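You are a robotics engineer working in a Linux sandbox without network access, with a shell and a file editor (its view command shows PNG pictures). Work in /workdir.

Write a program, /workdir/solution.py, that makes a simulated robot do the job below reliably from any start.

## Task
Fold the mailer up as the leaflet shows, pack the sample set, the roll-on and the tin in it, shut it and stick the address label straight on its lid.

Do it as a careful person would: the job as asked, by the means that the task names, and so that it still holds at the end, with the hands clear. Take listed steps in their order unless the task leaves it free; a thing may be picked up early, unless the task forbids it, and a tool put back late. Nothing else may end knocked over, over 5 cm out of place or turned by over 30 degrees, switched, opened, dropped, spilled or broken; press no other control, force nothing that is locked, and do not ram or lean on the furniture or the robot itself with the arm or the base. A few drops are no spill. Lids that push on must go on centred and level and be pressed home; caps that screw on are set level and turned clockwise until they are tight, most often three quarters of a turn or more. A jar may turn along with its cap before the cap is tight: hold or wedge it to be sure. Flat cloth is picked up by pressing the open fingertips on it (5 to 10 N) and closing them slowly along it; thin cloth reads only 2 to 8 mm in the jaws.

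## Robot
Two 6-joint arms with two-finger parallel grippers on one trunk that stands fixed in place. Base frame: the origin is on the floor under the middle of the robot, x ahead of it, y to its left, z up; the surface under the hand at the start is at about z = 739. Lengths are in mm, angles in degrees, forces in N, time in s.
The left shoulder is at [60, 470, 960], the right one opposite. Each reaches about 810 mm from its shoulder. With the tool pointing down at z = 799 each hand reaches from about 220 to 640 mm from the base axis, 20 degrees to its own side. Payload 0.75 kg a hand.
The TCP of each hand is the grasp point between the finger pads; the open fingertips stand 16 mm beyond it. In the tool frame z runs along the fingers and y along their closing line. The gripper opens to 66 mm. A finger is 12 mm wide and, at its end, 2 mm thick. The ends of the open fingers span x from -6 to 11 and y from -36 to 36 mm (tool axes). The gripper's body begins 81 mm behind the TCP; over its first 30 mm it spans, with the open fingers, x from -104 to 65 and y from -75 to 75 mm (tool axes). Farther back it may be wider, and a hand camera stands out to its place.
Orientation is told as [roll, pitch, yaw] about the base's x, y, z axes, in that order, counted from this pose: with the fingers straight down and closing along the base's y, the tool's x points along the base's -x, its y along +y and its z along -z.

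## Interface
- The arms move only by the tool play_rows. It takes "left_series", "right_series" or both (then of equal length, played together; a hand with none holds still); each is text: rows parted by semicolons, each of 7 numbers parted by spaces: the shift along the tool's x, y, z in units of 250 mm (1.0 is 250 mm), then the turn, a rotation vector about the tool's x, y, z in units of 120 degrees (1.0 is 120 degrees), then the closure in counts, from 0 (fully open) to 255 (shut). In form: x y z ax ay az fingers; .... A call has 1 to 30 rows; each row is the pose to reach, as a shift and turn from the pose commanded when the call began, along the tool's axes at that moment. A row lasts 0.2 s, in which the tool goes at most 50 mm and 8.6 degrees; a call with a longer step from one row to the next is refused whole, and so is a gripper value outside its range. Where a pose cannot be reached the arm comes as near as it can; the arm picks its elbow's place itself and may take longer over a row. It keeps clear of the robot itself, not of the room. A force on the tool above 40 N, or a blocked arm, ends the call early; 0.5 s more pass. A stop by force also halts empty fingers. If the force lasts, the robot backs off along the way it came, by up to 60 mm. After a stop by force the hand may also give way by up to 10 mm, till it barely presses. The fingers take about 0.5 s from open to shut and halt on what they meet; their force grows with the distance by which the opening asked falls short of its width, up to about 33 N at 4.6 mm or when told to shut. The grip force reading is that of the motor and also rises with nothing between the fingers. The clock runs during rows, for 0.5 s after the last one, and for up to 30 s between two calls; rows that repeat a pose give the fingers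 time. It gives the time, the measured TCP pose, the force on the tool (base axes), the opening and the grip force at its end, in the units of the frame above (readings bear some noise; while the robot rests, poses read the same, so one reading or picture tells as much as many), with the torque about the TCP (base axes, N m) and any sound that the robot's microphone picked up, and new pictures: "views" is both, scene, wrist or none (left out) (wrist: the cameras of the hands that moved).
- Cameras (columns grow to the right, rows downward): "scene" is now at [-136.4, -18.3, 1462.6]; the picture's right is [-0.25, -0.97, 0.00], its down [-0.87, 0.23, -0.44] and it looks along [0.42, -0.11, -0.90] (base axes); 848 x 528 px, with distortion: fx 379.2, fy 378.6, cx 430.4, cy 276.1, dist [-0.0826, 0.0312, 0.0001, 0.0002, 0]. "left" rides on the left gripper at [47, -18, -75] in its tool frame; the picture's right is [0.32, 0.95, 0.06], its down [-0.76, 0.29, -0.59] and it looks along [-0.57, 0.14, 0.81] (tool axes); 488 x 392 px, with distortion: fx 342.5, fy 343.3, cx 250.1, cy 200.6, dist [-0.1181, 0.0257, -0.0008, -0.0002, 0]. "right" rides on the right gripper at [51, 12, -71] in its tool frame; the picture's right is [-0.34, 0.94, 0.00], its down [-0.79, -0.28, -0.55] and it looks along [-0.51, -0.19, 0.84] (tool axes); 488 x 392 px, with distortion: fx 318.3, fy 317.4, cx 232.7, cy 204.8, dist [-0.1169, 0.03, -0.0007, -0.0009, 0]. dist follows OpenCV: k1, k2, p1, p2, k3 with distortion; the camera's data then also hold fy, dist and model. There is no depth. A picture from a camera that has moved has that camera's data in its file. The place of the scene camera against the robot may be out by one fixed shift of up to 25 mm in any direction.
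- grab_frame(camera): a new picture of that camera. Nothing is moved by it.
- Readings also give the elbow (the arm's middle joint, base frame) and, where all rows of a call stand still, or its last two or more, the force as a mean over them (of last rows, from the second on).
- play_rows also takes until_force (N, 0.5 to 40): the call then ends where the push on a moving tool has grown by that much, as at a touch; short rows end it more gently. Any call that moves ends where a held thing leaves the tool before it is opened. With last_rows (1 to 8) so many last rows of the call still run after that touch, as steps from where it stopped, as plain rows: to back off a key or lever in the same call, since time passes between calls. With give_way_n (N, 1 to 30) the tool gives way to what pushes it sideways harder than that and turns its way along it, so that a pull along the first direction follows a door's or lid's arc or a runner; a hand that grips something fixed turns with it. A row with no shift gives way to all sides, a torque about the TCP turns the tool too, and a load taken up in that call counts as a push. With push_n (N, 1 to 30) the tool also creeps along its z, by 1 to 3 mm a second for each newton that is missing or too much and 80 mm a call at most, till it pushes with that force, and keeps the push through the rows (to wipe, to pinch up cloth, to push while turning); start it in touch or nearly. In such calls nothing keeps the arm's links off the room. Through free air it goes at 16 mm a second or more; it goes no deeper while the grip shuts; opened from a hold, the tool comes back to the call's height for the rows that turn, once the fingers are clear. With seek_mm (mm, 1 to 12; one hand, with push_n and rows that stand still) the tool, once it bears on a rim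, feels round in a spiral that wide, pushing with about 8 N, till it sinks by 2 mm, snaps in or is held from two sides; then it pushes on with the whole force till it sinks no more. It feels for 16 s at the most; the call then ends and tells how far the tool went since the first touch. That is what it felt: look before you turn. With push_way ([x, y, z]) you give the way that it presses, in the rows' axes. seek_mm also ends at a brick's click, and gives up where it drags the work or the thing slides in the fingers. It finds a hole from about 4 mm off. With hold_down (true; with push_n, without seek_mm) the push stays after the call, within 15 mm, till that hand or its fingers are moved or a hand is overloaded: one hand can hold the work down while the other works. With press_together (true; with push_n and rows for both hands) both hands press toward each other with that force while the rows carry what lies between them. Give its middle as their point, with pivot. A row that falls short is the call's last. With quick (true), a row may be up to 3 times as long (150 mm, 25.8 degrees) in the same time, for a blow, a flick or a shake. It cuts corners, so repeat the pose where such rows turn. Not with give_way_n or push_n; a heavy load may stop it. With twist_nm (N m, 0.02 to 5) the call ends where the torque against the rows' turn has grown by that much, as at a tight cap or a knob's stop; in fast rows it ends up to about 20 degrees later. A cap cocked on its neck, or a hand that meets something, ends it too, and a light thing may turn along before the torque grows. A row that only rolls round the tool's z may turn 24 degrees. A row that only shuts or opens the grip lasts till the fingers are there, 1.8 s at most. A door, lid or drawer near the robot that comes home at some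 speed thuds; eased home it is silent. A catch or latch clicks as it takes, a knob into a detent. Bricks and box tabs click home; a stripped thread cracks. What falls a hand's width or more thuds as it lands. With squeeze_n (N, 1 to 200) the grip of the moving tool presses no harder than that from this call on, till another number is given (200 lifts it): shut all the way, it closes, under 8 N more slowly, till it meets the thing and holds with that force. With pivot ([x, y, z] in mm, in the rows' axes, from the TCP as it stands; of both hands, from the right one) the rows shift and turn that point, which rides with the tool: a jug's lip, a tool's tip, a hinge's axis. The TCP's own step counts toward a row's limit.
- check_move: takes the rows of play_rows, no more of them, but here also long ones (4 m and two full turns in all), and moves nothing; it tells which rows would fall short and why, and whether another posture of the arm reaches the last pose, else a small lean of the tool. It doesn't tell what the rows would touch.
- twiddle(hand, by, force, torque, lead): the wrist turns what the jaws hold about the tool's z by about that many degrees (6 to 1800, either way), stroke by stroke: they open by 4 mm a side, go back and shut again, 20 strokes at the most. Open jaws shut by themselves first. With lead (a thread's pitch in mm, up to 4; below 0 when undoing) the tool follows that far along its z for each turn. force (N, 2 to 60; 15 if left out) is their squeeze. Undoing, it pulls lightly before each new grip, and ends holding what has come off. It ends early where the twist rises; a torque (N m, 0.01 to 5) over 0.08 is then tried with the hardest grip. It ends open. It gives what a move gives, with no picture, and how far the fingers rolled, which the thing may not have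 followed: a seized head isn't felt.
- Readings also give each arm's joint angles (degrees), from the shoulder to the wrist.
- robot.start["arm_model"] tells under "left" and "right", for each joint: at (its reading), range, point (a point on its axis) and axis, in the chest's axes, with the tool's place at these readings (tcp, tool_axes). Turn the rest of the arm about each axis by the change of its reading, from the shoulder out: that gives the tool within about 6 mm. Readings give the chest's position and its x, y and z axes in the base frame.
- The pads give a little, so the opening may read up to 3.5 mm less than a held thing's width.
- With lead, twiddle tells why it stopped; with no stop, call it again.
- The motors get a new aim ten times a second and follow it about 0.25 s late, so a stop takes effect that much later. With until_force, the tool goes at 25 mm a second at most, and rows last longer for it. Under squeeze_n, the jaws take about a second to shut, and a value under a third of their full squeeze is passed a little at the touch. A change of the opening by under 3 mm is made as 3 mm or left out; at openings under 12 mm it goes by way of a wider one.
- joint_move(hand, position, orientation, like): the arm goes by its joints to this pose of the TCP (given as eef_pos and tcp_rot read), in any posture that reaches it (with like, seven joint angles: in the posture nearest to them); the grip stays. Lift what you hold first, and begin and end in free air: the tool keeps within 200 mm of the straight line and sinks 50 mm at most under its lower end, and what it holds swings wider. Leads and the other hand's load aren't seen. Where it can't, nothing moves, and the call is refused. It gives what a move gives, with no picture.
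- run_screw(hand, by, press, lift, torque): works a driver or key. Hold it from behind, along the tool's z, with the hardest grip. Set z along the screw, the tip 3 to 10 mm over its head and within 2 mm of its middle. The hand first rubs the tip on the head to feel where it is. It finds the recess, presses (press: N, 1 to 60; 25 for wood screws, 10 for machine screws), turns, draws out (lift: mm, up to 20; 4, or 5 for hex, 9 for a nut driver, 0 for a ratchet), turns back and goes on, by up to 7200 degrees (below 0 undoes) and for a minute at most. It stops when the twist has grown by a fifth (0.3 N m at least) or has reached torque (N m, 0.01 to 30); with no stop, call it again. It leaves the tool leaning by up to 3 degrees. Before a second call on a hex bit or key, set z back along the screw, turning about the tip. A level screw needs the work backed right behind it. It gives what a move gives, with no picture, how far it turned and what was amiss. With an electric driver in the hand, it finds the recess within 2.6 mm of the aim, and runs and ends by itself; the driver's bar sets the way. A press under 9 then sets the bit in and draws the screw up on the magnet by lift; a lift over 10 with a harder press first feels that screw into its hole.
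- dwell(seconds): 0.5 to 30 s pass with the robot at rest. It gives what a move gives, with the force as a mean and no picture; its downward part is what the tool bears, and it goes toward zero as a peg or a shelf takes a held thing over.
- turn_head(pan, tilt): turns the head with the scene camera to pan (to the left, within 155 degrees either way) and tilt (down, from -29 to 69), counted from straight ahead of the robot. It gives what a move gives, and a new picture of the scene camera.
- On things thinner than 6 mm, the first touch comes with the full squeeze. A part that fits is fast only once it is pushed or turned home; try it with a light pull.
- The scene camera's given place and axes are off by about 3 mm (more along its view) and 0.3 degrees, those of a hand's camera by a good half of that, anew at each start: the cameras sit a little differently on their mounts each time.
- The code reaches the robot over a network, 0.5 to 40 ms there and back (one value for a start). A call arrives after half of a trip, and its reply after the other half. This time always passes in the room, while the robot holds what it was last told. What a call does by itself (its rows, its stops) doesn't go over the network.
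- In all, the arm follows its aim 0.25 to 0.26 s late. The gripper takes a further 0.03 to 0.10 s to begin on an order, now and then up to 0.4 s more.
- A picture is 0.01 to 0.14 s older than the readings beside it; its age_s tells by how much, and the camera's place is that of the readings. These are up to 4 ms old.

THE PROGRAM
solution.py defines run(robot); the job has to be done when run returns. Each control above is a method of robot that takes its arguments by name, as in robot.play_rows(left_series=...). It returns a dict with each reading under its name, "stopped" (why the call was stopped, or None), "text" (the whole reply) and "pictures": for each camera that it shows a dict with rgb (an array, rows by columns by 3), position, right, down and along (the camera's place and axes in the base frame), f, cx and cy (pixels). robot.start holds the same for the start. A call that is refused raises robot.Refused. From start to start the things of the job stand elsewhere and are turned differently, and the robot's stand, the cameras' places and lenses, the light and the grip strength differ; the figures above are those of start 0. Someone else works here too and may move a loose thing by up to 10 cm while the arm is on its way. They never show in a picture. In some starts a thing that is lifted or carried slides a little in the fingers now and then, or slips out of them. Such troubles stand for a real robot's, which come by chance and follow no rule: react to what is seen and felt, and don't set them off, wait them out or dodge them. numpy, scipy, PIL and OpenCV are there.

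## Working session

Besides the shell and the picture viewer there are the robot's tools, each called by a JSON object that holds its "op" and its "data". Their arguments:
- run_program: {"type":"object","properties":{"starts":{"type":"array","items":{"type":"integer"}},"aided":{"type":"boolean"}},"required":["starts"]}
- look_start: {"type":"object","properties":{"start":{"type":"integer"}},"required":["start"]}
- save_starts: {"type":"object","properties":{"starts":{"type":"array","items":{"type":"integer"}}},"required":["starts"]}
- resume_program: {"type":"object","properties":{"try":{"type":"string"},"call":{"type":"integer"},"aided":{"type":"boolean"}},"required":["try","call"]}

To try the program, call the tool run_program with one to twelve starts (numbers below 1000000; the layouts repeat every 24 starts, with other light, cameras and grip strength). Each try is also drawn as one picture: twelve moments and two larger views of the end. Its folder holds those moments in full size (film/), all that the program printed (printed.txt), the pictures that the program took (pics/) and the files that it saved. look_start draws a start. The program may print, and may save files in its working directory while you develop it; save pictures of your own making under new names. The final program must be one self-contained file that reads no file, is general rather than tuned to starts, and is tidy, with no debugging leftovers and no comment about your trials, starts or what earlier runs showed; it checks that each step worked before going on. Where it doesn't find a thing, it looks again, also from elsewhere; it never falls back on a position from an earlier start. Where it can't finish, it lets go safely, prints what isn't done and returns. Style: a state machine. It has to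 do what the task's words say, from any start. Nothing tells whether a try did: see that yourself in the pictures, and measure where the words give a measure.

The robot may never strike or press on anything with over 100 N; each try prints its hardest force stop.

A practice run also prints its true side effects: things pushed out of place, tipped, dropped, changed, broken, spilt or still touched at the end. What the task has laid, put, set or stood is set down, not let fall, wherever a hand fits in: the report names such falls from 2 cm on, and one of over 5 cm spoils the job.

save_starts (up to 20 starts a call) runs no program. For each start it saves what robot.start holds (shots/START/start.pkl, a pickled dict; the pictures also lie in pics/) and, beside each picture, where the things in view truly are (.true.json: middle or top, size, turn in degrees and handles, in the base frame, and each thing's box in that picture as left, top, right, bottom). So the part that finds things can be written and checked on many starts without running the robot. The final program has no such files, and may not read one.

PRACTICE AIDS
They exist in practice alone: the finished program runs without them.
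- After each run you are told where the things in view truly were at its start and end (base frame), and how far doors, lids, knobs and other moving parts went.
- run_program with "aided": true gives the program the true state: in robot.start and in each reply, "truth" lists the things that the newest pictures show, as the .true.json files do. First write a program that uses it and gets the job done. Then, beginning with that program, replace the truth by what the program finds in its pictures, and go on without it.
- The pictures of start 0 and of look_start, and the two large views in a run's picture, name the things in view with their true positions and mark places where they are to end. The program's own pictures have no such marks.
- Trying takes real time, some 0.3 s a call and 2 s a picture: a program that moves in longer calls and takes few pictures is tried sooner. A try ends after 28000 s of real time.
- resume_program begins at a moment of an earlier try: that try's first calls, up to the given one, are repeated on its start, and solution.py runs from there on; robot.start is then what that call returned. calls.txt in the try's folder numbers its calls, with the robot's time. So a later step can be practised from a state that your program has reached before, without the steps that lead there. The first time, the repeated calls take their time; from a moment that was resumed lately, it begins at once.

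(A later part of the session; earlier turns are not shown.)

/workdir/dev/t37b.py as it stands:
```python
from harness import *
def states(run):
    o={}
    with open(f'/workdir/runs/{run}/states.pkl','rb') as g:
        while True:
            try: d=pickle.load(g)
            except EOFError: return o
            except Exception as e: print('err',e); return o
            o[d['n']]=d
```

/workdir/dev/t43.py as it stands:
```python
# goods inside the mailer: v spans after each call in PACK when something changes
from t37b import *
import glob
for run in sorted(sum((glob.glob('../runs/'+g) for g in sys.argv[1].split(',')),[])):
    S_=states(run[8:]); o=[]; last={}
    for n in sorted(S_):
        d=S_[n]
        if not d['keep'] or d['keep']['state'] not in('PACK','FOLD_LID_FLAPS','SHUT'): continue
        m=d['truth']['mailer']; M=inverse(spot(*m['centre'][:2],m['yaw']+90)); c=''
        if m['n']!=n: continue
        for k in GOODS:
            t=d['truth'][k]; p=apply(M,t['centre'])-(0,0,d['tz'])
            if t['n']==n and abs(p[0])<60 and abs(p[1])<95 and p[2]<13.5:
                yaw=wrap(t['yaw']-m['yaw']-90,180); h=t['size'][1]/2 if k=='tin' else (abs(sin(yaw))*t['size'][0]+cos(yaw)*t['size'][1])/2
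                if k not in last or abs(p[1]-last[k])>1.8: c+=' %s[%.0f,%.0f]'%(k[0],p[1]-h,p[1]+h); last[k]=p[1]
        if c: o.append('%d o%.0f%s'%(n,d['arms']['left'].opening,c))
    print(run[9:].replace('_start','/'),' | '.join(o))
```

{"op": "run_program", "data": {"starts": [51,59,35,48,49,54], "aided": true}}

```text
start 51: the program ran to its end; ended at 1144 s after 695 calls; force stops 0; side effects: none; picture: runs/066_start51/film.png
truly, at the start (base frame, mm): mailer middle [299.0, -94.0, 739.0], turned -110.0 degrees; sample set middle [258.0, 148.0, 745.0], turned -150.0 degrees; mailer inside top [303.0, -95.0, 740.0], turned -110.0 degrees; roll-on middle [559.0, 128.0, 745.0], turned 41.0 degrees; tin middle [407.0, 166.0, 745.0], turned 37.0 degrees; address label middle [394.0, -421.0, 812.0], turned -113.0 degrees; mailer left wall top middle [358.0, 69.0, 739.0], turned to 0.0 degrees (shut 90.0, open 0.0); mailer left inner wall middle [371.0, 105.0, 739.0], turned to 0.0 degrees (shut 90.0, open 0.0); mailer left outer wall middle [344.0, 32.0, 739.0], turned to -0.0 degrees (shut 90.0, open 0.0); mailer right back ear middle [345.0, -240.0, 739.0], turned to 0.0 degrees (shut 90.0, open 0.0); mailer left front ear middle [253.0, 52.0, 739.0], turned to -0.0 degrees (shut 90.0, open 0.0); mailer back wall middle [388.0, -126.0, 739.0], turned to -0.0 degrees (shut 90.0, open 0.0); mailer right lid wing middle [437.0, -264.0, 739.0], turned to 0.0 degrees (shut 90.0, open 0.0); mailer left back ear middle [428.0, -11.0, 739.0], turned to 0.0 degrees (shut 90.0, open 0.0); mailer right outer wall middle [253.0, -220.0, 739.0], turned to -0.0 degrees (shut 90.0, open 0.0); mailer right wall top middle [240.0, -257.0, 739.0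], turned to 0.0 degrees (shut 90.0, open 0.0)
truly, at the end (base frame, mm): address label middle [374.0, -38.0, 809.0], turned -93.0 degrees; mailer right wall top middle [368.0, -118.0, 810.0], turned to 93.5 degrees (shut 90.0, open 0.0); mailer left wall top middle [378.0, 72.0, 809.0], turned to 93.6 degrees (shut 90.0, open 0.0); label feeder middle [433.0, -438.0, 775.0], turned -113.0 degrees; mailer right outer wall middle [368.0, -121.0, 774.0], turned to 89.6 degrees (shut 90.0, open 0.0); mailer left outer wall middle [378.0, 76.0, 774.0], turned to 89.6 degrees (shut 90.0, open 0.0); mailer right inner wall middle [369.0, -114.0, 774.0], turned to 85.9 degrees (shut 90.0, open 0.0); mailer left inner wall middle [378.0, 68.0, 774.0], turned to 85.8 degrees (shut 90.0, open 0.0); mailer lid middle [373.0, -23.0, 807.0], turned to 91.3 degrees (shut 90.0, open 0.0); mailer front wall middle [314.0, -20.0, 774.0], turned to 89.3 degrees (shut 90.0, open 0.0); mailer tuck flap middle [317.0, -20.0, 773.0], turned to 88.4 degrees (shut 90.0, open 0.0); mailer back wall middle [431.0, -26.0, 774.0], turned to 91.0 degrees (shut 90.0, open 0.0); mailer leaflet middle [734.0, -119.0, 870.0], turned -93.0 degrees
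truly, parts that move: mailer left wall top turns from 90 (shut) to 0 (open) degrees: 0 at the start, 0 to 94.3 on the way, 93.6 at the end; mailer left inner wall turns from 90 (shut) to 0 (open) degrees: 0 at the start, 0 to 110.2 on the way, 85.8 at the end; mailer left outer wall turns from 90 (shut) to 0 (open) degrees: -0 at the start, -0 to 90.3 on the way, 89.6 at the end; mailer right back ear turns from 90 (shut) to 0 (open) degrees: 0 at the start, 0 to 148.4 on the way, 89.5 at the end; mailer left front ear turns from 90 (shut) to 0 (open) degrees: -0 at the start, -26.2 to 143.8 on the way, 89.5 at the end; mailer back wall turns from 90 (shut) to 0 (open) degrees: -0 at the start, -0 to 91.2 on the way, 91 at the end; mailer right lid wing turns from 90 (shut) to 0 (open) degrees: 0 at the start, -0.6 to 157.1 on the way, 93.3 at the end; mailer left back ear turns from 90 (shut) to 0 (open) degrees: 0 at the start, 0 to 147.6 on the way, 89.6 at the end

start 59: the program ran to its end; ended at 1159 s after 706 calls; force stops 0; side effects: none; picture: runs/066_start59/film.png
truly, at the start (base frame, mm): mailer middle [297.0, -206.0, 741.0], turned -68.0 degrees; sample set middle [500.0, 32.0, 748.0], turned -92.0 degrees; mailer inside top [300.0, -205.0, 743.0], turned -68.0 degrees; roll-on middle [367.0, 104.0, 748.0], turned -44.0 degrees; tin middle [517.0, 150.0, 748.0], turned 43.0 degrees; address label middle [571.0, -426.0, 815.0], turned -94.0 degrees; mailer left back ear middle [337.0, -59.0, 741.0], turned to 0.0 degrees (shut 90.0, open 0.0); mailer left lid wing middle [428.0, -31.0, 741.0], turned to 0.0 degrees (shut 90.0, open 0.0); mailer left inner wall middle [217.0, -11.0, 741.0], turned to 0.0 degrees (shut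 90.0, open 0.0); mailer left wall top middle [231.0, -46.0, 741.0], turned to 0.0 degrees (shut 90.0, open 0.0); mailer right outer wall middle [347.0, -331.0, 741.0], turned to -0.0 degrees (shut 90.0, open 0.0); mailer back wall middle [384.0, -171.0, 741.0], turned to -0.0 degrees (shut 90.0, open 0.0); mailer right back ear middle [429.0, -284.0, 741.0], turned to 0.0 degrees (shut 90.0, open 0.0); mailer left outer wall middle [246.0, -82.0, 741.0], turned to -0.0 degrees (shut 90.0, open 0.0); mailer right wall top middle [362.0, -367.0, 741.0], turned to 0.0 degrees (shut 90.0, open 0.0); mailer front wall middle [209.0, -242.0, 741.0], turned to 0.0 degrees (shut 90.0, open 0.0)
truly, at the end (base frame, mm): address label middle [383.0, -41.0, 812.0], turned -89.0 degrees; mailer left wall top middle [379.0, 73.0, 812.0], turned to 93.1 degrees (shut 90.0, open 0.0); mailer right wall top middle [379.0, -117.0, 812.0], turned to 93.3 degrees (shut 90.0, open 0.0); mailer left outer wall middle [379.0, 77.0, 777.0], turned to 89.6 degrees (shut 90.0, open 0.0); mailer right outer wall middle [379.0, -120.0, 777.0], turned to 89.6 degrees (shut 90.0, open 0.0); mailer left inner wall middle [379.0, 70.0, 777.0], turned to 86.4 degrees (shut 90.0, open 0.0); mailer right inner wall middle [379.0, -113.0, 777.0], turned to 86.1 degrees (shut 90.0, open 0.0); mailer lid middle [379.0, -22.0, 810.0], turned to 91.4 degrees (shut 90.0, open 0.0); mailer front wall middle [320.0, -22.0, 776.0], turned to 89.4 degrees (shut 90.0, open 0.0); mailer tuck flap middle [323.0, -22.0, 775.0], turned to 88.2 degrees (shut 90.0, open 0.0); mailer back wall middle [437.0, -22.0, 777.0], turned to 90.9 degrees (shut 90.0, open 0.0); label feeder middle [613.0, -429.0, 777.0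], turned -94.0 degrees
truly, parts that move: mailer left back ear turns from 90 (shut) to 0 (open) degrees: 0 at the start, 0 to 146.3 on the way, 89.5 at the end; mailer left lid wing turns from 90 (shut) to 0 (open) degrees: 0 at the start, -1.2 to 156.3 on the way, 93 at the end; mailer left inner wall turns from 90 (shut) to 0 (open) degrees: 0 at the start, 0 to 110.3 on the way, 86.4 at the end; mailer left wall top turns from 90 (shut) to 0 (open) degrees: 0 at the start, 0 to 94.2 on the way, 93.1 at the end; mailer right outer wall turns from 90 (shut) to 0 (open) degrees: -0 at the start, -0.1 to 90.3 on the way, 89.6 at the end; mailer back wall turns from 90 (shut) to 0 (open) degrees: -0 at the start, -0 to 91.1 on the way, 90.9 at the end; mailer right back ear turns from 90 (shut) to 0 (open) degrees: 0 at the start, 0 to 148.4 on the way, 89.5 at the end; mailer left outer wall turns from 90 (shut) to 0 (open) degrees: -0 at the start, -0 to 90.3 on the way, 89.6 at the end

start 35: the program ran to its end; ended at 1169 s after 700 calls; force stops 0; side effects: none; picture: runs/066_start35/film.png
truly, at the start (base frame, mm): mailer middle [297.0, -207.0, 741.0], turned -68.0 degrees; sample set middle [500.0, 32.0, 748.0], turned -92.0 degrees; mailer inside top [300.0, -205.0, 743.0], turned -68.0 degrees; roll-on middle [367.0, 103.0, 748.0], turned -45.0 degrees; tin middle [517.0, 150.0, 748.0], turned 43.0 degrees; address label middle [570.0, -426.0, 815.0], turned -94.0 degrees; mailer left back ear middle [337.0, -59.0, 741.0], turned to 0.0 degrees (shut 90.0, open 0.0); mailer left lid wing middle [428.0, -31.0, 741.0], turned to 0.0 degrees (shut 90.0, open 0.0); mailer left inner wall middle [217.0, -11.0, 741.0],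 turned to 0.0 degrees (shut 90.0, open 0.0); mailer left wall top middle [231.0, -46.0, 741.0], turned to 0.0 degrees (shut 90.0, open 0.0); mailer left outer wall middle [246.0, -82.0, 741.0], turned to -0.0 degrees (shut 90.0, open 0.0); mailer back wall middle [384.0, -171.0, 741.0], turned to -0.0 degrees (shut 90.0, open 0.0); mailer right back ear middle [429.0, -284.0, 741.0], turned to 0.0 degrees (shut 90.0, open 0.0); mailer right outer wall middle [347.0, -331.0, 741.0], turned to -0.0 degrees (shut 90.0, open 0.0); mailer lid middle [470.0, -136.0, 741.0], turned to -0.0 degrees (shut 90.0, open 0.0); mailer right wall top middle [362.0, -367.0, 741.0], turned to 0.0 degrees (shut 90.0, open 0.0)
truly, at the end (base frame, mm): address label middle [380.0, -36.0, 812.0], turned -89.0 degrees; mailer right wall top middle [378.0, -118.0, 812.0], turned to 93.5 degrees (shut 90.0, open 0.0); mailer left wall top middle [375.0, 72.0, 812.0], turned to 93.6 degrees (shut 90.0, open 0.0); mailer right outer wall middle [378.0, -121.0, 777.0], turned to 89.6 degrees (shut 90.0, open 0.0); mailer left outer wall middle [374.0, 76.0, 777.0], turned to 89.6 degrees (shut 90.0, open 0.0); mailer right inner wall middle [378.0, -114.0, 777.0], turned to 85.9 degrees (shut 90.0, open 0.0); mailer left inner wall middle [375.0, 69.0, 777.0], turned to 85.8 degrees (shut 90.0, open 0.0); mailer lid middle [377.0, -23.0, 810.0], turned to 91.3 degrees (shut 90.0, open 0.0); mailer front wall middle [317.0, -24.0, 776.0], turned to 89.3 degrees (shut 90.0, open 0.0); mailer tuck flap middle [320.0, -24.0, 775.0], turned to 88.3 degrees (shut 90.0, open 0.0); mailer back wall middle [435.0, -22.0, 777.0], turned to 91.0 degrees (shut 90.0, open 0.0); label feeder middle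 [613.0, -429.0, 777.0], turned -94.0 degrees
truly, parts that move: mailer left back ear turns from 90 (shut) to 0 (open) degrees: 0 at the start, 0 to 148.4 on the way, 89.5 at the end; mailer left lid wing turns from 90 (shut) to 0 (open) degrees: 0 at the start, -0.8 to 153.7 on the way, 89.2 at the end; mailer left inner wall turns from 90 (shut) to 0 (open) degrees: 0 at the start, 0 to 110 on the way, 85.8 at the end; mailer left wall top turns from 90 (shut) to 0 (open) degrees: 0 at the start, 0 to 94.7 on the way, 93.6 at the end; mailer left outer wall turns from 90 (shut) to 0 (open) degrees: -0 at the start, -0 to 90.1 on the way, 89.6 at the end; mailer back wall turns from 90 (shut) to 0 (open) degrees: -0 at the start, -0 to 91.1 on the way, 91 at the end; mailer right back ear turns from 90 (shut) to 0 (open) degrees: 0 at the start, 0 to 148.2 on the way, 89.5 at the end; mailer right outer wall turns from 90 (shut) to 0 (open) degrees: -0 at the start, -0.1 to 90.2 on the way, 89.6 at the end

start 48: the program ran to its end; ended at 1112 s after 687 calls; force stops 0; side effects: none; picture: runs/066_start48/film.png
truly, at the start (base frame, mm): mailer middle [309.0, -64.0, 741.0], turned -104.0 degrees; sample set middle [464.0, 198.0, 747.0], turned 57.0 degrees; mailer inside top [313.0, -65.0, 742.0], turned -104.0 degrees; roll-on middle [317.0, 266.0, 748.0], turned -45.0 degrees; tin middle [563.0, 298.0, 747.0], turned 45.0 degrees; address label middle [395.0, -345.0, 815.0], turned -109.0 degrees; mailer right back ear middle [370.0, -204.0, 741.0], turned to 0.0 degrees (shut 90.0, open 0.0); mailer back wall middle [401.0, -86.0, 741.0], turned to -0.0 degrees (shut 90.0, open 0.0); mailer right outer wall middle [277.0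, -194.0, 741.0], turned to -0.0 degrees (shut 90.0, open 0.0); mailer right wall top middle [268.0, -232.0, 741.0], turned to 0.0 degrees (shut 90.0, open 0.0); mailer front wall middle [217.0, -41.0, 741.0], turned to 0.0 degrees (shut 90.0, open 0.0); mailer right inner wall middle [258.0, -269.0, 741.0], turned to 0.0 degrees (shut 90.0, open 0.0); mailer right lid wing middle [464.0, -219.0, 741.0], turned to 0.0 degrees (shut 90.0, open 0.0); mailer lid middle [491.0, -108.0, 741.0], turned to -0.0 degrees (shut 90.0, open 0.0); mailer left inner wall middle [359.0, 141.0, 741.0], turned to 0.0 degrees (shut 90.0, open 0.0); mailer left back ear middle [428.0, 32.0, 741.0], turned to 0.0 degrees (shut 90.0, open 0.0)
truly, at the end (base frame, mm): address label middle [381.0, -35.0, 811.0], turned -89.0 degrees; label feeder middle [436.0, -359.0, 777.0], turned -109.0 degrees; mailer right wall top middle [379.0, -115.0, 812.0], turned to 93.0 degrees (shut 90.0, open 0.0); mailer left wall top middle [377.0, 75.0, 812.0], turned to 93.0 degrees (shut 90.0, open 0.0); mailer right outer wall middle [379.0, -119.0, 777.0], turned to 89.6 degrees (shut 90.0, open 0.0); mailer left outer wall middle [377.0, 79.0, 777.0], turned to 89.6 degrees (shut 90.0, open 0.0); mailer right inner wall middle [379.0, -111.0, 776.0], turned to 86.4 degrees (shut 90.0, open 0.0); mailer left inner wall middle [377.0, 71.0, 776.0], turned to 86.4 degrees (shut 90.0, open 0.0); mailer lid middle [379.0, -20.0, 809.0], turned to 91.3 degrees (shut 90.0, open 0.0); mailer front wall middle [319.0, -20.0, 776.0], turned to 89.4 degrees (shut 90.0, open 0.0); mailer tuck flap middle [322.0, -20.0, 775.0], turned to 88.3 degrees (shut 90.0, open 0.0); mailer back wall middle [437.0,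 -20.0, 776.0], turned to 91.0 degrees (shut 90.0, open 0.0); face cloth middle [332.0, -625.0, 765.0], its own corners [[304.0, -567.0, 744.0], [364.0, -664.0, 747.0], [397.0, -727.0, 744.0], [369.0, -579.0, 776.0]], 23% lying open
truly, parts that move: mailer right back ear turns from 90 (shut) to 0 (open) degrees: 0 at the start, 0 to 151.8 on the way, 89.5 at the end; mailer back wall turns from 90 (shut) to 0 (open) degrees: -0 at the start, -0 to 91.4 on the way, 91 at the end; mailer right outer wall turns from 90 (shut) to 0 (open) degrees: -0 at the start, -0.1 to 90.3 on the way, 89.6 at the end; mailer right wall top turns from 90 (shut) to 0 (open) degrees: 0 at the start, 0 to 94.4 on the way, 93 at the end; mailer front wall turns from 90 (shut) to 0 (open) degrees: 0 at the start, 0 to 147.5 on the way, 89.4 at the end; mailer right inner wall turns from 90 (shut) to 0 (open) degrees: 0 at the start, 0 to 110.7 on the way, 86.4 at the end; mailer right lid wing turns from 90 (shut) to 0 (open) degrees: 0 at the start, -2.4 to 156 on the way, 92.7 at the end; mailer lid turns from 90 (shut) to 0 (open) degrees: -0 at the start, -1.5 to 91.4 on the way, 91.3 at the end

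start 49: the program ran to its end; ended at 1096 s after 673 calls; force stops 0; side effects: none; picture: runs/066_start49/film.png
truly, at the start (base frame, mm): mailer middle [313.0, -30.0, 736.0], turned -92.0 degrees; sample set middle [516.0, 222.0, 742.0], turned 88.0 degrees; mailer inside top [317.0, -30.0, 737.0], turned -92.0 degrees; roll-on middle [388.0, 293.0, 743.0], turned -89.0 degrees; tin middle [230.0, 226.0, 742.0], turned -37.0 degrees; address label middle [429.0, -353.0, 809.0], turned -64.0 degrees; mailer left inner wall middle [320.0, 181.0, 736.0], turned to 0.0 degrees (shut 90.0, open 0.0); mailer front wall middle [219.0, -27.0, 736.0], turned to 0.0 degrees (shut 90.0, open 0.0); mailer right outer wall middle [308.0, -164.0, 736.0], turned to -0.0 degrees (shut 90.0, open 0.0); mailer right front ear middle [215.0, -148.0, 736.0], turned to -0.0 degrees (shut 90.0, open 0.0); mailer right wall top middle [307.0, -203.0, 736.0], turned to 0.0 degrees (shut 90.0, open 0.0); mailer left wall top middle [319.0, 143.0, 736.0], turned to 0.0 degrees (shut 90.0, open 0.0); mailer back wall middle [407.0, -33.0, 736.0], turned to -0.0 degrees (shut 90.0, open 0.0); mailer right back ear middle [402.0, -155.0, 736.0], turned to 0.0 degrees (shut 90.0, open 0.0); mailer left back ear middle [410.0, 88.0, 736.0], turned to 0.0 degrees (shut 90.0, open 0.0); mailer left lid wing middle [504.0, 77.0, 736.0], turned to 0.0 degrees (shut 90.0, open 0.0)
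truly, at the end (base frame, mm): address label middle [381.0, -39.0, 806.0], turned -91.0 degrees; label feeder middle [468.0, -335.0, 772.0], turned -64.0 degrees; mailer left wall top middle [379.0, 77.0, 806.0], turned to 93.2 degrees (shut 90.0, open 0.0); mailer right wall top middle [376.0, -114.0, 806.0], turned to 93.4 degrees (shut 90.0, open 0.0); mailer right outer wall middle [376.0, -117.0, 771.0], turned to 89.6 degrees (shut 90.0, open 0.0); mailer left outer wall middle [379.0, 80.0, 771.0], turned to 89.6 degrees (shut 90.0, open 0.0); mailer left inner wall middle [379.0, 73.0, 771.0], turned to 86.2 degrees (shut 90.0, open 0.0); mailer right inner wall middle [376.0, -110.0, 771.0], turned to 86.0 degrees (shut 90.0, open 0.0); mailer lid middle [378.0, -19.0, 804.0], turned to 91.3 degrees (shut 90.0, open 0.0); mailer front wall middle [318.0, -17.0, 771.0], turned to 89.3 degrees (shut 90.0, open 0.0); mailer tuck flap middle [321.0, -18.0, 770.0], turned to 88.4 degrees (shut 90.0, open 0.0); mailer back wall middle [436.0, -20.0, 771.0], turned to 91.0 degrees (shut 90.0, open 0.0); face cloth middle [365.0, -628.0, 760.0], its own corners [[338.0, -570.0, 739.0], [398.0, -667.0, 741.0], [431.0, -731.0, 739.0], [403.0, -582.0, 770.0]], 23% lying open
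truly, parts that move: mailer left inner wall turns from 90 (shut) to 0 (open) degrees: 0 at the start, 0 to 110.1 on the way, 86.2 at the end; mailer front wall turns from 90 (shut) to 0 (open) degrees: 0 at the start, 0 to 146.6 on the way, 89.3 at the end; mailer right outer wall turns from 90 (shut) to 0 (open) degrees: -0 at the start, -0.1 to 90.1 on the way, 89.6 at the end; mailer right front ear turns from 90 (shut) to 0 (open) degrees: -0 at the start, -23.8 to 146 on the way, 89.5 at the end; mailer right wall top turns from 90 (shut) to 0 (open) degrees: 0 at the start, 0 to 94.7 on the way, 93.4 at the end; mailer left wall top turns from 90 (shut) to 0 (open) degrees: 0 at the start, 0 to 94.1 on the way, 93.2 at the end; mailer back wall turns from 90 (shut) to 0 (open) degrees: -0 at the start, -0 to 91.7 on the way, 91 at the end; mailer right back ear turns from 90 (shut) to 0 (open) degrees: 0 at the start, 0 to 147.3 on the way, 89.5 at the end

start 54: the program ran to its end; ended at 1115 s after 677 calls; force stops 0; side effects: none; picture: runs/066_start54/film.png
truly, at the start (base frame, mm): mailer middle [319.0, -123.0, 739.0], turned -93.0 degrees; sample set middle [458.0, 139.0, 745.0], turned 5.0 degrees; mailer inside top [323.0, -123.0, 740.0], turned -93.0 degrees; roll-on middle [575.0, 141.0, 745.0], turned -42.0 degrees; tin middle [327.0, 273.0, 745.0], turned 152.0 degrees; address label middle [470.0, -358.0, 813.0], turned -128.0 degrees; mailer left inner wall middle [331.0, 88.0, 739.0], turned to 0.0 degrees (shut 90.0, open 0.0); mailer left wall top middle [329.0, 50.0, 739.0], turned to 0.0 degrees (shut 90.0, open 0.0); mailer left outer wall middle [326.0, 11.0, 739.0], turned to -0.0 degrees (shut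 90.0, open 0.0); mailer left back ear middle [419.0, -7.0, 739.0], turned to 0.0 degrees (shut 90.0, open 0.0); mailer left front ear middle [233.0, 4.0, 739.0], turned to -0.0 degrees (shut 90.0, open 0.0); mailer back wall middle [413.0, -128.0, 739.0], turned to -0.0 degrees (shut 90.0, open 0.0); mailer front wall middle [225.0, -117.0, 739.0], turned to 0.0 degrees (shut 90.0, open 0.0); mailer right outer wall middle [311.0, -256.0, 739.0], turned to -0.0 degrees (shut 90.0, open 0.0); mailer right back ear middle [405.0, -249.0, 739.0], turned to 0.0 degrees (shut 90.0, open 0.0); mailer left lid wing middle [513.0, -20.0, 739.0], turned to 0.0 degrees (shut 90.0, open 0.0)
truly, at the end (base frame, mm): address label middle [385.0, -26.0, 809.0], turned -91.0 degrees; mailer right wall top middle [380.0, -109.0, 810.0], turned to 92.9 degrees (shut 90.0, open 0.0); mailer left wall top middle [382.0, 81.0, 810.0], turned to 93.0 degrees (shut 90.0, open 0.0); mailer right outer wall middle [380.0, -112.0, 775.0], turned to 89.6 degrees (shut 90.0, open 0.0); label feeder middle [504.0, -384.0, 775.0], turned -128.0 degrees; mailer right inner wall middle [380.0, -105.0, 774.0], turned to 86.5 degrees (shut 90.0, open 0.0); mailer left outer wall middle [382.0, 85.0, 775.0], turned to 89.6 degrees (shut 90.0, open 0.0); mailer left inner wall middle [382.0, 78.0, 774.0], turned to 86.4 degrees (shut 90.0, open 0.0); mailer lid middle [381.0, -14.0, 807.0], turned to 91.2 degrees (shut 90.0, open 0.0); mailer front wall middle [322.0, -13.0, 774.0], turned to 89.3 degrees (shut 90.0, open 0.0); mailer tuck flap middle [325.0, -13.0, 773.0], turned to 88.4 degrees (shut 90.0, open 0.0); mailer back wall middle [439.0, -14.0, 774.0], turned to 91.1 degrees (shut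 90.0, open 0.0); face cloth middle [320.0, -663.0, 763.0], its own corners [[297.0, -603.0, 742.0], [349.0, -705.0, 745.0], [376.0, -771.0, 742.0], [361.0, -621.0, 774.0]], 23% lying open
truly, parts that move: mailer left inner wall turns from 90 (shut) to 0 (open) degrees: 0 at the start, 0 to 109.8 on the way, 86.4 at the end; mailer left wall top turns from 90 (shut) to 0 (open) degrees: 0 at the start, 0 to 97.5 on the way, 93 at the end; mailer left outer wall turns from 90 (shut) to 0 (open) degrees: -0 at the start, -0 to 90.4 on the way, 89.6 at the end; mailer left back ear turns from 90 (shut) to 0 (open) degrees: 0 at the start, 0 to 147.9 on the way, 89.5 at the end; mailer left front ear turns from 90 (shut) to 0 (open) degrees: -0 at the start, -24.9 to 141.7 on the way, 89.5 at the end; mailer back wall turns from 90 (shut) to 0 (open) degrees: -0 at the start, -0 to 91.1 on the way, 91.1 at the end; mailer front wall turns from 90 (shut) to 0 (open) degrees: 0 at the start, 0 to 147.1 on the way, 89.3 at the end; mailer right outer wall turns from 90 (shut) to 0 (open) degrees: -0 at the start, -0 to 90.4 on the way, 89.6 at the end
```

```bash
cd /workdir/dev; ./ov 066; ./fin 066; python3 t43.py '066*'; for k in 51 35; do echo == $k; sed -n '/CLEAR_WALLS/,/FOLD_LID_FLAPS/p' ../runs/066_start$k/out.txt | cut -c1-170 | head -40; done; cat ../runs/066_start51/printed.txt | head
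```

```text
066_start35 699 END State.DONE
066_start48 106 LAY_OUT: stopped in row 3 (left hand): the held thing left the tool; the commanded pose is now the measured one; 122 LAY_OUT: the sample set is not between the fingers; 686 END State.DONE
066_start49 672 END State.DONE
066_start51 694 END State.DONE
066_start54 676 END State.DONE
066_start59 705 END State.DONE
066_start35 (375 -20 y1) lwt:94 liw:86 rwt:94 riw:86 s(4,-50,12 y-1 t0) r(2,4,12 y1 t0) t(4,45,12 y64 t0) a(3,-14,72 y0 t2) thuds 0 stops 0
066_start48 (377 -21 y0) liw:86 riw:86 s(3,-49,10 y0 t0) r(-2,5,12 y0 t0) t(1,50,10 y45 t0) a(1,-16,72 y1 t2) thuds 0 stops 0
066_start49 (375 -23 y-1) lwt:93 liw:86 rwt:93 riw:86 s(1,-51,10 y0 t0) r(0,5,12 y0 t0) t(2,46,10 y-37 t0) a(3,-17,72 y0 t2) thuds 0 stops 0
066_start51 (373 -24 y-3) lwt:94 liw:86 llw:93 rwt:94 riw:86 rlw:93 s(2,54,10 y-1 t0) r(3,3,10 y0 t0) t(5,-50,10 y-3 t0) a(1,-15,72 y0 t2) thuds 0 stops 0
066_start54 (383 -17 y-1) liw:86 llw:93 riw:86 rlw:94 s(5,-50,10 y1 t0) r(6,4,10 y5 t0) t(3,51,10 y-31 t0) a(2,-13,72 y0 t2) thuds 0 stops 0
066_start59 (379 -19 y0) lwt:93 liw:86 rwt:93 riw:86 s(0,55,12 y0 t0) r(2,1,12 y1 t0) t(2,-50,12 y-36 t0) a(2,-20,72 y1 t2) thuds 0 stops 0
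66/35 471 o54 t[26,75] | 500 o57 s[-73,-21] | 501 o57 t[28,77] | 528 o29 r[-11,19] | 529 o35 s[-79,-24] t[30,79] | 564 o66 t[20,69]
66/48 458 o51 t[28,76] | 487 o57 s[-75,-23] | 515 o28 r[-10,19] | 551 o66 t[26,74]
66/49 444 o57 t[23,75] | 473 o56 s[-73,-21] | 501 o28 r[-14,15] | 502 o33 s[-76,-24] t[28,80] | 503 o33 r[-10,19] t[30,82] | 537 o66 t[20,72]
66/51 466 o56 s[25,77] | 495 o53 t[-72,-23] | 523 o30 r[-13,18] | 524 o35 s[29,83] t[-75,-26] | 559 o66 s[26,80]
66/54 448 o53 t[26,74] | 476 o51 t[28,76] | 477 o58 s[-74,-22] | 505 o31 r[-15,23] | 506 o37 t[30,80] | 541 o66 t[26,76] | 555 o2 s[-76,-24]
66/59 477 o57 s[23,75] | 506 o53 t[-72,-24] | 534 o29 r[-15,17] | 535 o35 s[28,80] t[-78,-30] | 570 o66 t[-74,-26]
== 51
## 533 873s CLEAR_WALLS 
  534 877s hold_down:113  q 12,-5,122,-143,-60,83
  535 879s hold_down:113  [R lag 0,0,0 F -4,-4,-1 o31]
# 538 hold_down:113 (378 -20 y-1) rwt:94 riw:86 ERR 0,0,0 rwt-8 riw+8
  539 882s touch_down:123  [R lag -1,0,0 F 0,0,9 o31]
  540 883s touch_down:124  [R lag 0,0,0 F 4,3,17 o31]
  541 884s draw_inward:268  q 46,-3,113,-19,62,-129
  542 886s draw_inward:269  [L lag 0,-1,2 F -1,2,1 o0]
  543 888s touch_down:123  [L lag -2,0,-3 F 2,-1,7 o0]
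  544 889s touch_down:124  [L lag 0,0,0 F 2,-2,12 o0]
  545 891s drag:132 samp(381,33,10 y-2 t0) [L lag 1,0,0 F -2,8,8 o0]
  546 894s draw_inward:273  [L lag 2,0,1 F 2,-4,-1 o0]
  547 895s draw_inward:273  [L lag 1,-1,3 F 0,-1,-2 o0]
  548 896s release:104  [R lag 1,2,2 F -1,0,-2 o31]
  549 898s release:107  [R lag 2,-1,0 F 4,1,-2 o31]
  550 899s release:107  [R lag 2,-1,1 F 0,1,-4 o31]
  551 900s draw_inward:275  q 47,-7,120,-24,50,-123
  552 902s look_inside:254  [L lag -2,-1,0 F -3,7,-1 o66]
# 555 look_inside:255 (378 -20 y-1) lwt:94 liw:86 rwt:94 ERR -1,0,0 lwt-8 liw+8 rwt-8
# 557_left sample set (380 24 y-1) ERR -1,-9,1
# 557_left tin (381 -69 y-1) ERR 0,1,0
# 557_left roll-on (380 -17 y-1) ERR 0,1,0
  558 906s look_inside:256  [L lag -1,-2,0 F -3,6,-1 o66]
  559 908s look_inside:256  [L lag 0,0,2 F 2,-4,0 o66]
## 559 908s CLEAR_WALLS 
## 559 908s FOLD_LID_FLAPS 
== 35
## 538 891s CLEAR_WALLS 
  539 895s hold_down:113  q 14,-6,122,-146,-64,85
  540 897s hold_down:113  [R lag 1,4,-1 F -3,-4,-1 o31]
# 543 hold_down:113 (378 -18 y2) rwt:94 riw:86 ERR 1,0,0 rwt-8 riw+8
  544 901s touch_down:123  [R lag 0,0,1 F -2,-2,10 o31]
  545 901s touch_down:124  [R lag 0,0,0 F 0,1,19 o31]
  546 902s draw_inward:268  q 43,-3,112,-16,63,-134
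  547 904s draw_inward:269 samp(384,-68,12 y0 t0) [L lag -1,0,1 F -3,4,0 o0]
  548 907s touch_down:123  [L lag -1,1,-2 F -1,2,7 o0]
  549 907s touch_down:124  [L lag 0,0,0 F 2,-4,12 o0]
  550 909s drag:132 tin(380,27,12 y65 t0) [L lag -1,-2,0 F -3,8,7 o0]
  551 912s draw_inward:273  [L lag 0,-3,1 F 3,-5,-1 o0]
  552 913s draw_inward:273  [L lag 1,-3,2 F 0,0,-3 o0]
  553 914s release:104 (379 -18 y2) tin(381,27,12 y65 t0) [R lag 2,2,3 F -1,0,-2 o31]
  554 916s release:107  [R lag -1,-1,-2 F 4,1,-3 o31]
  555 917s release:107  [R lag 1,-1,0 F 0,0,-3 o31]
  556 918s draw_inward:275  q 45,-6,117,-23,54,-126
  557 920s look_inside:254  [L lag -1,1,1 F -4,8,-1 o66]
# 560 look_inside:255 (379 -18 y2) lwt:94 liw:86 rwt:94 ERR -1,0,0 lwt-8 liw+8 rwt-8
# 562_left tin (379 27 y2) ERR -1,0,0
# 562_left sample set (383 -68 y1) ERR -1,0,1
# 562_left roll-on (379 -14 y2) ERR -1,0,0
  563 924s look_inside:256  [L lag 0,-1,1 F 4,-8,2 o66]
  564 926s look_inside:256  [L lag -1,-1,0 F 2,-4,1 o66]
## 564 926s CLEAR_WALLS 
## 564 926s FOLD_LID_FLAPS 
```

```bash
cd /workdir
sed -n 175,490p dev/src/60_hands.py
```

```text
        def inward(fold):
            return unit(finger(fold, 0).pose[:3, 3] - finger(fold, 1).pose[:3, 3])

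        self.approach("left", lambda: [[finger(0, 8).raised(110), finger(0, 8)]])
        self.rig.move("left", *map(finger(0, 8).raised, (60, 10, 3)), finger(0, 8).raised(1).pushing((0, 0, -4)))
        table = 1 + arm.lag[2]
        against = finger(0, -4).raised(table)
        self.rig.move("left", finger(0, 8).raised(table), against, against, against.pushing(3 * inward(0)), speed=15)
        shift = arm.pose[:3, 3] - finger(0, 0).pose[:3, 3]
        self.rig.move("left", *(finger(fold, 0).shifted(shift).pushing(10 * inward(fold)) for fold in (0, 0, *steps(0, far, 9))), speed=100)
        self.rig.move("left", finger(far, 12), finger(25, 14), speed=100)
        self.leave("left", arm.aim.raised(80), looking_at={name: 18})

    def lift_back_wall(self, far=80):
        """Slips a finger under the cranked left back ear, pinches the ear and lifts the back wall by it."""
        wall, ear = "back wall", "left back ear"
        finger = self.flap_finger(ear, 102, 0, 8)

        def grip(fold, bend, lifting):
            mailer = self.mailer.folded({wall: fold, ear: bend})
            force = lifting * spring_force(wall, fold, 0, 90) * mailer.frame(wall)[:3, 2]
            return pinching(mailer, ear, (106, 122), 0, 0, -22).pushing(force)

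        def plan():
            rest = self.mailer.folds[wall] * (self.mailer.folds[wall] > 4)
            swing = self.mailer.place @ PANELS[wall].swing(rest) @ inverse(self.mailer.place)
            under = [finger(fold, beyond, 40).carried(swing) for fold, beyond in ((8, 14), (5, 6), (5, -7), (17, -14), (32, -22), (48, -28))]
            return ([under[0].raised(90), *under], [grip(fold, 51 - (fold - rest) / 3, True) for fold in steps(rest, far, 6)],
                    [grip(fold, 28, False) for fold in steps(far - 6, far - 38, 10)])

        under, lift, lower = self.approach("left", plan)
        self.rig.move("left", *under[:2])
        self.rig.move("left", *under[1:], lift[0].opened(8), lift[0], speed=50)
        self.rig.move("left", *lift, speed=80)
        self.rig.wait(SETTING_TIME)
        self.rig.move("left", *lower, lower[-1].opened(20), speed=80)
        self.leave("left", lower[-1].opened(20).withdrawn(70), looking_at={wall: set_after(far), ear: 27})

    def lift_front_wall(self, far=58):
        """Rocks the blank by its back wall, so that a finger gets under the front wall, and bends that wall up."""
        name, axes = "front wall", attitude(90, 18, 90)
        finger = self.flap_finger(name, 25, 90, 20)

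        def rocking(degrees):
            point = apply(PANELS["back wall"].swing(self.mailer.folds["back wall"] - degrees), (118, 50, CARD + 2))
            return self.tip(point, axes, FULL_OPENING, -1)

        def under(fold, force):
            return finger(fold, -11, 18).pushing(force * self.mailer.place[:3, :3] @ (cos(fold / 2), 0, sin(fold / 2)))

        self.approach("right", lambda: [[finger(19, 11, 18).raised(100), finger(19, 11, 18)]])
        self.approach("left", lambda: [[rocking(0).shifted((-40, 60, 70)), rocking(0)]], "back wall")
        self.rig.move("right", finger(19, 11, 18))
        self.rig.move("left", rocking(-20), rocking(0), rocking(13), speed=60)
        self.rig.move("right", under(11, 0), speed=40)
        self.rig.move("left", rocking(0), rocking(-10), speed=25)
        floor = self.tip((28, 50, CARD + 2), axes)
        self.rig.move_both({"left": [floor.raised(40), floor.raised(12), floor, floor.pushing((0, 0, -10)), floor.pushing((0, 0, -20))],
                            "right": [*(under(11, force) for force in (0, 0, 1.5, 3)), *(under(fold, 3.5) for fold in steps(11, far, 6))]}, 80)
        self.arms["left"].hold = Hold.PRESS
        self.rig.wait(SETTING_TIME / 2)
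        self.leave("right", under(30, 0), finger(17, 9, 18), finger(17, 9, 18).raised(90), looking_at={name: set_after(far)})

    def fold_front_wall(self, far):
        name = "front wall"
        finger = self.flap_finger(name, 25, 90, 20)

        def over(fold, rest):
            beyond, lean = (np.interp(fold, (rest - 6, rest + 25, rest + 60, 160), values) for values in ((-1, -6, -12, -12), (13, 15, 20, 35)))
            force = spring_force(name, fold, 0, 71 + beyond) * self.mailer.folded({name: max(fold, 60)}).frame(name)[:3, 2]
            return finger(fold, beyond, lean, np.interp(fold, (60, 110), (66, 30))).pushing(force)

        def plan():
            rest = self.mailer.folds[name]
            start = finger(rest - 8, 8, 13)
            return [start.raised(110), start], [over(fold, rest) for fold in steps(rest - 8, far, 6)]

        down, ways = self.approach("right", plan)
        self.rig.move("right", *down)
        self.rig.move("right", *ways, speed=80)
        self.rig.wait(SETTING_TIME)
        back = [finger(fold, -12, 25, 30) for fold in steps(far, 75, 10)]
        self.leave("right", *back, back[-1].raised(70), looking_at={name: set_after(far - 5), "right front ear": -11, "left front ear": -11})

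    def behind_back_wall(self, fold, gap=0.0):
        """The left hand's jaws round the back wall's edge, with the rear finger on the wall."""
        axes = turn("x", np.interp(fold, (28, 70), (25, 0))) @ turn("z", np.interp(fold, (28, 90), (-11, -15))) @ attitude(0, 90, 90)
        along, depth, opening = (np.interp(fold, (45, 85), values) for values in ((116, 121), (12, 25), (50, 14)))
        return fingertip_at((along, 95 - depth, -gap), axes, opening, 1).carried(self.mailer.folded({"back wall": fold}).frame("back wall"))

    def hold_back_wall(self, upright=92):
        """Raises the back wall with a finger of the left hand behind it, and shuts the jaws on it."""
        def plan():
            rest = self.mailer.folds["back wall"]
            start, folds = self.behind_back_wall(rest, 6), steps(rest, upright, 6)
            return [start.withdrawn(90), start], [way.pushing(-spring_force("back wall", fold, rest, 57) * way.pose[:3, 1])
                                                  for fold, way in zip(folds, map(self.behind_back_wall, folds))]

        near, lift = self.approach("left", plan, "back wall")
        shut = Way(lift[-1].pose @ pose((0, (lift[-1].opening - CARD) / 2, 0)), 0, lift[-1].push)
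        self.rig.move("left", *near)
        self.rig.move("left", *lift, shut, shut, speed=80)
        self.arms["left"].hold = Hold.BACK_WALL
        self.bear_down("left")
        self.eyes.expect({"back wall": 90, "left back ear": 4})

    def release(self, side):
        """A back wall that no side wall holds up yet is lowered till it rests."""
        if self.arms[side].hold != Hold.BACK_WALL or self.mailer.folds["right outer wall"] > 80:
            super().release(side)
            return
        rest = self.behind_back_wall(set_after(90), 8)
        self.arms[side].hold = None
        self.rig.move(side, *map(self.behind_back_wall, steps(90, set_after(90), 6)), rest, speed=80)
        self.leave(side, rest.withdrawn(90), looking_at={"back wall": set_after(90)})

    def hold_front_wall(self):
        def grip(fold, opening):
            return pinching(self.mailer.folded({"front wall": fold}), "front wall", (-104, -50), -90, opening, 22)

        def plan():
            near = grip(self.mailer.folds["front wall"], 26)
            return [near.withdrawn(90), near], [grip(89, 12), grip(89, 0), grip(89, 0)]

        near, shut = self.approach("right", plan)
        self.rig.move("right", *near, *shut)
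        self.arms["right"].hold = Hold.FRONT_WALL
        self.bear_down("right")

    def bear_down(self, side):
        """Presses the mailer on the table by the wall that this hand grips."""
        arm = self.arms[side]
        if arm.opening < CARD / 4:
            arm.hold = None
            raise Trouble(f"the {side} hand has no hold of the wall")
        self.rig.move(side, Way(arm.pose).pushing((0, 0, -HOLDING_FORCE[arm.hold])))

    def roll_in(self, side, name, along, far):
        """One finger folds a back ear or a wing in while the other comes to back the upright panel that it hangs on."""
        s = SIDES[side]

        def way(fold, gap=0.0):
            mailer, radius = self.mailer.folded({name: fold}), np.interp(fold, (20, 60, 120), (44, 40, 32))
            spin, lean, toward = (np.interp(fold, (0, 90), values) for values in ((-66, -84), (54, 63), (62, 84)))
            force = spring_force(name, fold, self.mailer.folds[name], radius) * mailer.frame(name)[:3, 2] * (gap == 0)
            wall = mailer.frame(PANELS[name].parent)
            force -= min(0, force @ wall[:3, 2]) * wall[:3, 2]
            leading = on_face(mailer, name, PANELS[name].point(along, radius), attitude(s * spin, lean, s * toward), gap)
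            return astride(leading.pushing(force), wall, np.interp(fold, (30, 80, 110, 135), (0, 9, 9, 0)) + gap)

        def plan():
            rest = self.mailer.folds[name]
            return [way(rest, 10).withdrawn(60), way(rest, 10)], [way(fold) for fold in steps(rest, far, 7)]

        near, over = self.approach(side, plan, name)
        self.rig.move(side, *near)
        self.rig.move(side, *over, speed=80)
        self.rig.wait(SETTING_TIME)
        self.leave(side, way(120, 4), way(100, 4), way(90, 10), way(90, 10).withdrawn(80), looking_at={name: set_after(far - 4)})

    def roll_back_ear(self, side, far):
        self.roll_in(side, side + " back ear", 104, far)

    def roll_wing(self, side, far):
        self.roll_in(side, side + " lid wing", 198, far)

    def twist(self, side, name, point, spin, skew, far, lead=0.0):
        """Takes a flap by its faces, turns it well over, and lets go where it will come to rest.

        The lead (degrees) takes the front wall inward against the push of its bent ear."""
        def grip(fold, opening=0.0, lead=0.0):
            rest, wall = self.mailer.folds[name], self.mailer.folds["front wall"]
            mailer = self.mailer.folded({name: fold, "front wall": np.interp(fold, (rest, rest + 30), (wall, min(wall, 88))) + lead})
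            return pinching(mailer, name, point, spin, opening, skew)

        def plan():
            rest = self.mailer.folds[name]
            return ([grip(rest, 32).withdrawn(75), grip(rest, 32)],
                    [grip(fold, 0, np.interp(fold, (far - 55, far), (0, lead))) for fold in steps(rest, far, 6.5)])

        near, over = self.approach(side, plan, name)
        self.rig.move(side, *near, over[0], *over)
        self.rig.wait(SETTING_TIME)
        rest = min(far - 35, 90)
        back, free = [grip(fold, 0, lead) for fold in steps(far, rest, 6.5)], grip(rest - 6, 28, lead)
        self.leave(side, *back, free, free.withdrawn(80), looking_at={name: set_after(far - 4)})

    def twist_front_ear(self, side, far):
        wall_is_free = self.arms["right"].hold != Hold.FRONT_WALL
        self.twist(side, side + " front ear", (-107, SIDES[side] * 133), 0, SIDES[side] * 104, far, 10 * wall_is_free)

    def twist_wing(self, side, far):
        self.twist(side, side + " lid wing", (203, SIDES[side] * 131), 0, SIDES[side] * -60, far)

    def twist_tuck(self, far):
        self.twist("right", "tuck flap", (284, -66), 90, -70, far)

    def side_finger(self, side, finger, v, z, lean, opening):
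        """A fingertip (the inner one +1, the outer one -1) at a side wall, the jaws closing across the wall.

        The tool is never quite upright, which would take the forearm's roll to its limit."""
        s, short = SIDES[side], max(0, self.arms[side].offsets[3] + 0.5)
        rake = np.interp(v, (100, 200), (0, 6)) + np.interp(lean, (0, 25), (-11 - 0.8 * short, 0))
        return self.tip((-35, s * v, z), attitude(180, max(lean, short / 2), s * 90) @ turn("y", rake), opening, s * finger)

    def raise_side(self, side, tilt=5):
        """The other hand tilts the mailer, so that a finger gets under this side wall and bends it up and over."""
        holder, outer, top = self.arms[OTHER[side]], side + " outer wall", side + " wall top"

        def finger(v, z, lean=35):
            return self.side_finger(side, -1, v, z, lean, FULL_OPENING)

        def under(fold, gap=0.0):
            """From 90 degrees on, the outer wall stands and the rest bends over its top."""
            v, z = 71 * vec(cos(min(fold, 90)), sin(min(fold, 90))) + 58 * vec(cos(fold), sin(fold)) + (98.3, 1.5)
            return finger(v + (1.5 + gap) * sin(fold), z - (1.5 + gap) * cos(fold))

        self.approach(side, lambda: [[finger(260, 120, 25), finger(260, 8, 25), under(90), under(185)]])
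        level, edge = holder.aim, self.mailer.place @ spot(0, -SIDES[side] * 99)
        self.rig.move(side, finger(260, 8, 25))
        self.rig.move(holder.side, level.carried(edge @ pose(axes=turn("x", SIDES[side] * tilt)) @ inverse(edge)).pushing((0, 0, -2)), speed=10)
        self.rig.move(side, finger(241, 5, 27), finger(234, 12, 28), finger(228, 28, 30), speed=50)
        self.rig.move(holder.side, level, speed=10)
        self.rig.move(side, *map(under, steps(22, 185, 12)), speed=90)
        self.rig.wait(SETTING_TIME)
        self.rig.move(side, *map(under, steps(175, 130, 15)), finger(125, 122), finger(170, 105), finger(215, 125))
        self.eyes.expect({outer: set_after(90), top: 35, side + " inner wall": 15})
        self.eyes.observe(side, outer, top, outer)

    def riding(self, side, lean, share=1.0):
        """The inner finger's pad on the inner edge of a side wall's top, with a share of the force that creases it."""
        depth, slack, inward = (np.interp(lean, (0, RIDING_LEAN), values) for values in ((20, 7), (0, 3.5), (0, 9)))
        way = self.side_finger(side, 1, 90.5 - depth * sin(lean), 74 - depth * cos(lean), lean, (9.3 + slack + depth * sin(lean)) / cos(lean))
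        return way.pushing(share * self.mailer.place[:3, :3] @ (0, -SIDES[side] * inward, -np.interp(lean, (0, 50), (8, 21))))

    def roll_side(self, side, goal):
        """Rolls a raised side wall up over the ears, creases its top and rolls on; half way, the mailer is slid to the goal."""
        arm, riding = self.arms[side], partial(self.riding, side)
        up = [self.side_finger(side, 1, *key) for key in ((225, 140, 42, 0), (225, 36, 42, 0), (180, 40, 42, 0), (163, 62, 50, 15),
                                                          (135, 83, 60, 35), (100, 92, 68, 55), (86, 86, RIDING_LEAN, 58))]
        if arm.room(arm.q, [arm.aim, *up, riding(0)]) < 1:
            self.prepare(side, *up, riding(0))
        self.rig.move(side, *up[:2])
        self.rig.move(side, *up[1:], *(riding(RIDING_LEAN, share) for share in steps(0, 1, 0.125)), speed=70)
        self.rig.wait(SETTING_TIME)
        self.rig.move(side, *map(riding, steps(RIDING_LEAN, 35, 9)), riding(35, 0.4), speed=70)
        if gap(self.mailer.place, goal)[0] > 20:
            self.drag(SIDES, self.mailer.place, goal)
            self.bear_down(OTHER[side])
            self.eyes.mailer = self.mailer.moved(goal)
        self.rig.move(side, *map(riding, steps(35, 0, 9)), speed=70)
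        self.eyes.expect({f"{side} {name}": 90 for name in ("outer wall", "wall top", "front ear", "back ear")} | {side + " inner wall": 65})
        self.eyes.observe()

    def latch_side(self, side):
        """Squeezes the inner wall's foot out to its slots and works the wall down till the tabs click in."""
        arm, clicks = self.arms[side], self.rig.clicks

        def clamp(z, opening):
            return self.side_finger(side, -1, 99.8, z, 0, opening)

        self.rig.move(side, clamp(60, 22), clamp(40, 30), clamp(12, 38), speed=50)
        self.rig.move(side, clamp(13, 20), clamp(15, 9), clamp(16, 9).opened(0), speed=15)
        self.rig.wait(SETTING_TIME / 2)
        self.rig.move(side, clamp(15, 11).opened(16), clamp(35, 11).opened(16), speed=40)
        for squeeze in (15, 10, 7):
            if self.rig.clicks == clicks:
                self.rig.move(side, clamp(35, 11).opened(16), clamp(35, 9).opened(0), squeeze_n=squeeze)
                for force in (20, 28):
                    self.rig.move(side, Way(arm.pose).pushing((0, 0, -force)), speed=40)
                self.rig.move(side, Way(arm.pose), Way(arm.pose, 16), squeeze_n=FULL_SQUEEZE)

    def seat_side(self, side):
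        """Presses a side wall's top down till the tabs are fully home, and lets go of the wall."""
        lift = [self.side_finger(side, 1, *key) for key in ((86, 80, 0, 20), (86, 84, 35, 35), (86, 82, RIDING_LEAN, 58))]
        self.rig.move(side, *lift, *(self.riding(side, RIDING_LEAN, share) for share in steps(0, 1, 0.125)), speed=70)
        self.rig.wait(SETTING_TIME / 2)
        self.eyes.expect({side + " wall top": 86, side + " inner wall": 94})
        away = [self.side_finger(side, 1, *key) for key in ((95, 105, 50, 58), (110, 140, 25, 58))]
        self.leave(side, lift[-1], *away, looking_at={side + " outer wall": 90})

    def lid_axes(self, fold):
        return turn("y", np.interp(fold, (0, 55), (0, -20))) @ attitude(90, 40, -90)

    def on_lid(self, fold):
        way = on_face(self.mailer.folded({"lid": fold}), "lid", (208, -35), self.lid_axes(fold))
        return Way(way.pose @ pose((0, FULL_OPENING / 2, 0)), FULL_OPENING)

    def tuck_in(self):
        """With one finger on the tuck flap and one behind the lid, leads the flap in behind the front wall."""
        def fork(lid, tuck, gap=0.0):
            mailer = self.mailer.folded({"lid": lid, "tuck flap": tuck})
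            leading = on_face(mailer, "tuck flap", (284, -35), self.lid_axes(lid), gap)
            return astride(leading, mailer.frame("lid"), np.interp(tuck, (70, 100), (8, 1)) + gap)

        def plan():
            lid, tuck = self.mailer.folds["lid"], self.mailer.folds["tuck flap"]
            keys = np.array([(lid, tuck), (np.clip(lid, 25, 46), max(tuck, 80)), (45, 104), (51, 121), (61, 121), (67, 108)])
            above = fork(lid, tuck, 10)
            return ([above.withdrawn(60).shifted((0, -80, 0)), above.withdrawn(50), above],
                    [fork(*(a + (b - a) * t)) for a, b in zip(keys, keys[1:]) for t in (1 / 3, 2 / 3, 1)], [self.on_lid(92)])

        near, lead, _ = self.approach("right", plan, "tuck flap")
        self.rig.move("right", *near)
        self.rig.move("right", *lead, self.on_lid(69), self.on_lid(72), speed=60)

    def press_lid(self):
        if gap(self.arms["right"].pose, self.on_lid(72).pose)[0] > 30:
            self.approach("right", lambda: [[self.on_lid(72).raised(60), self.on_lid(92)]])
        level = 181 - self.mailer.folds["back wall"]
        self.rig.move("right", *map(self.on_lid, steps(72, level, 5)), self.on_lid(level).pushing((0, 0, -6)), speed=60)
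        self.rig.wait(SETTING_TIME)
        self.eyes.expect({"left lid wing": 90, "right lid wing": 90})
        self.leave("right", self.on_lid(level).raised(80), looking_at={"lid": 91, "tuck flap": 89})
```

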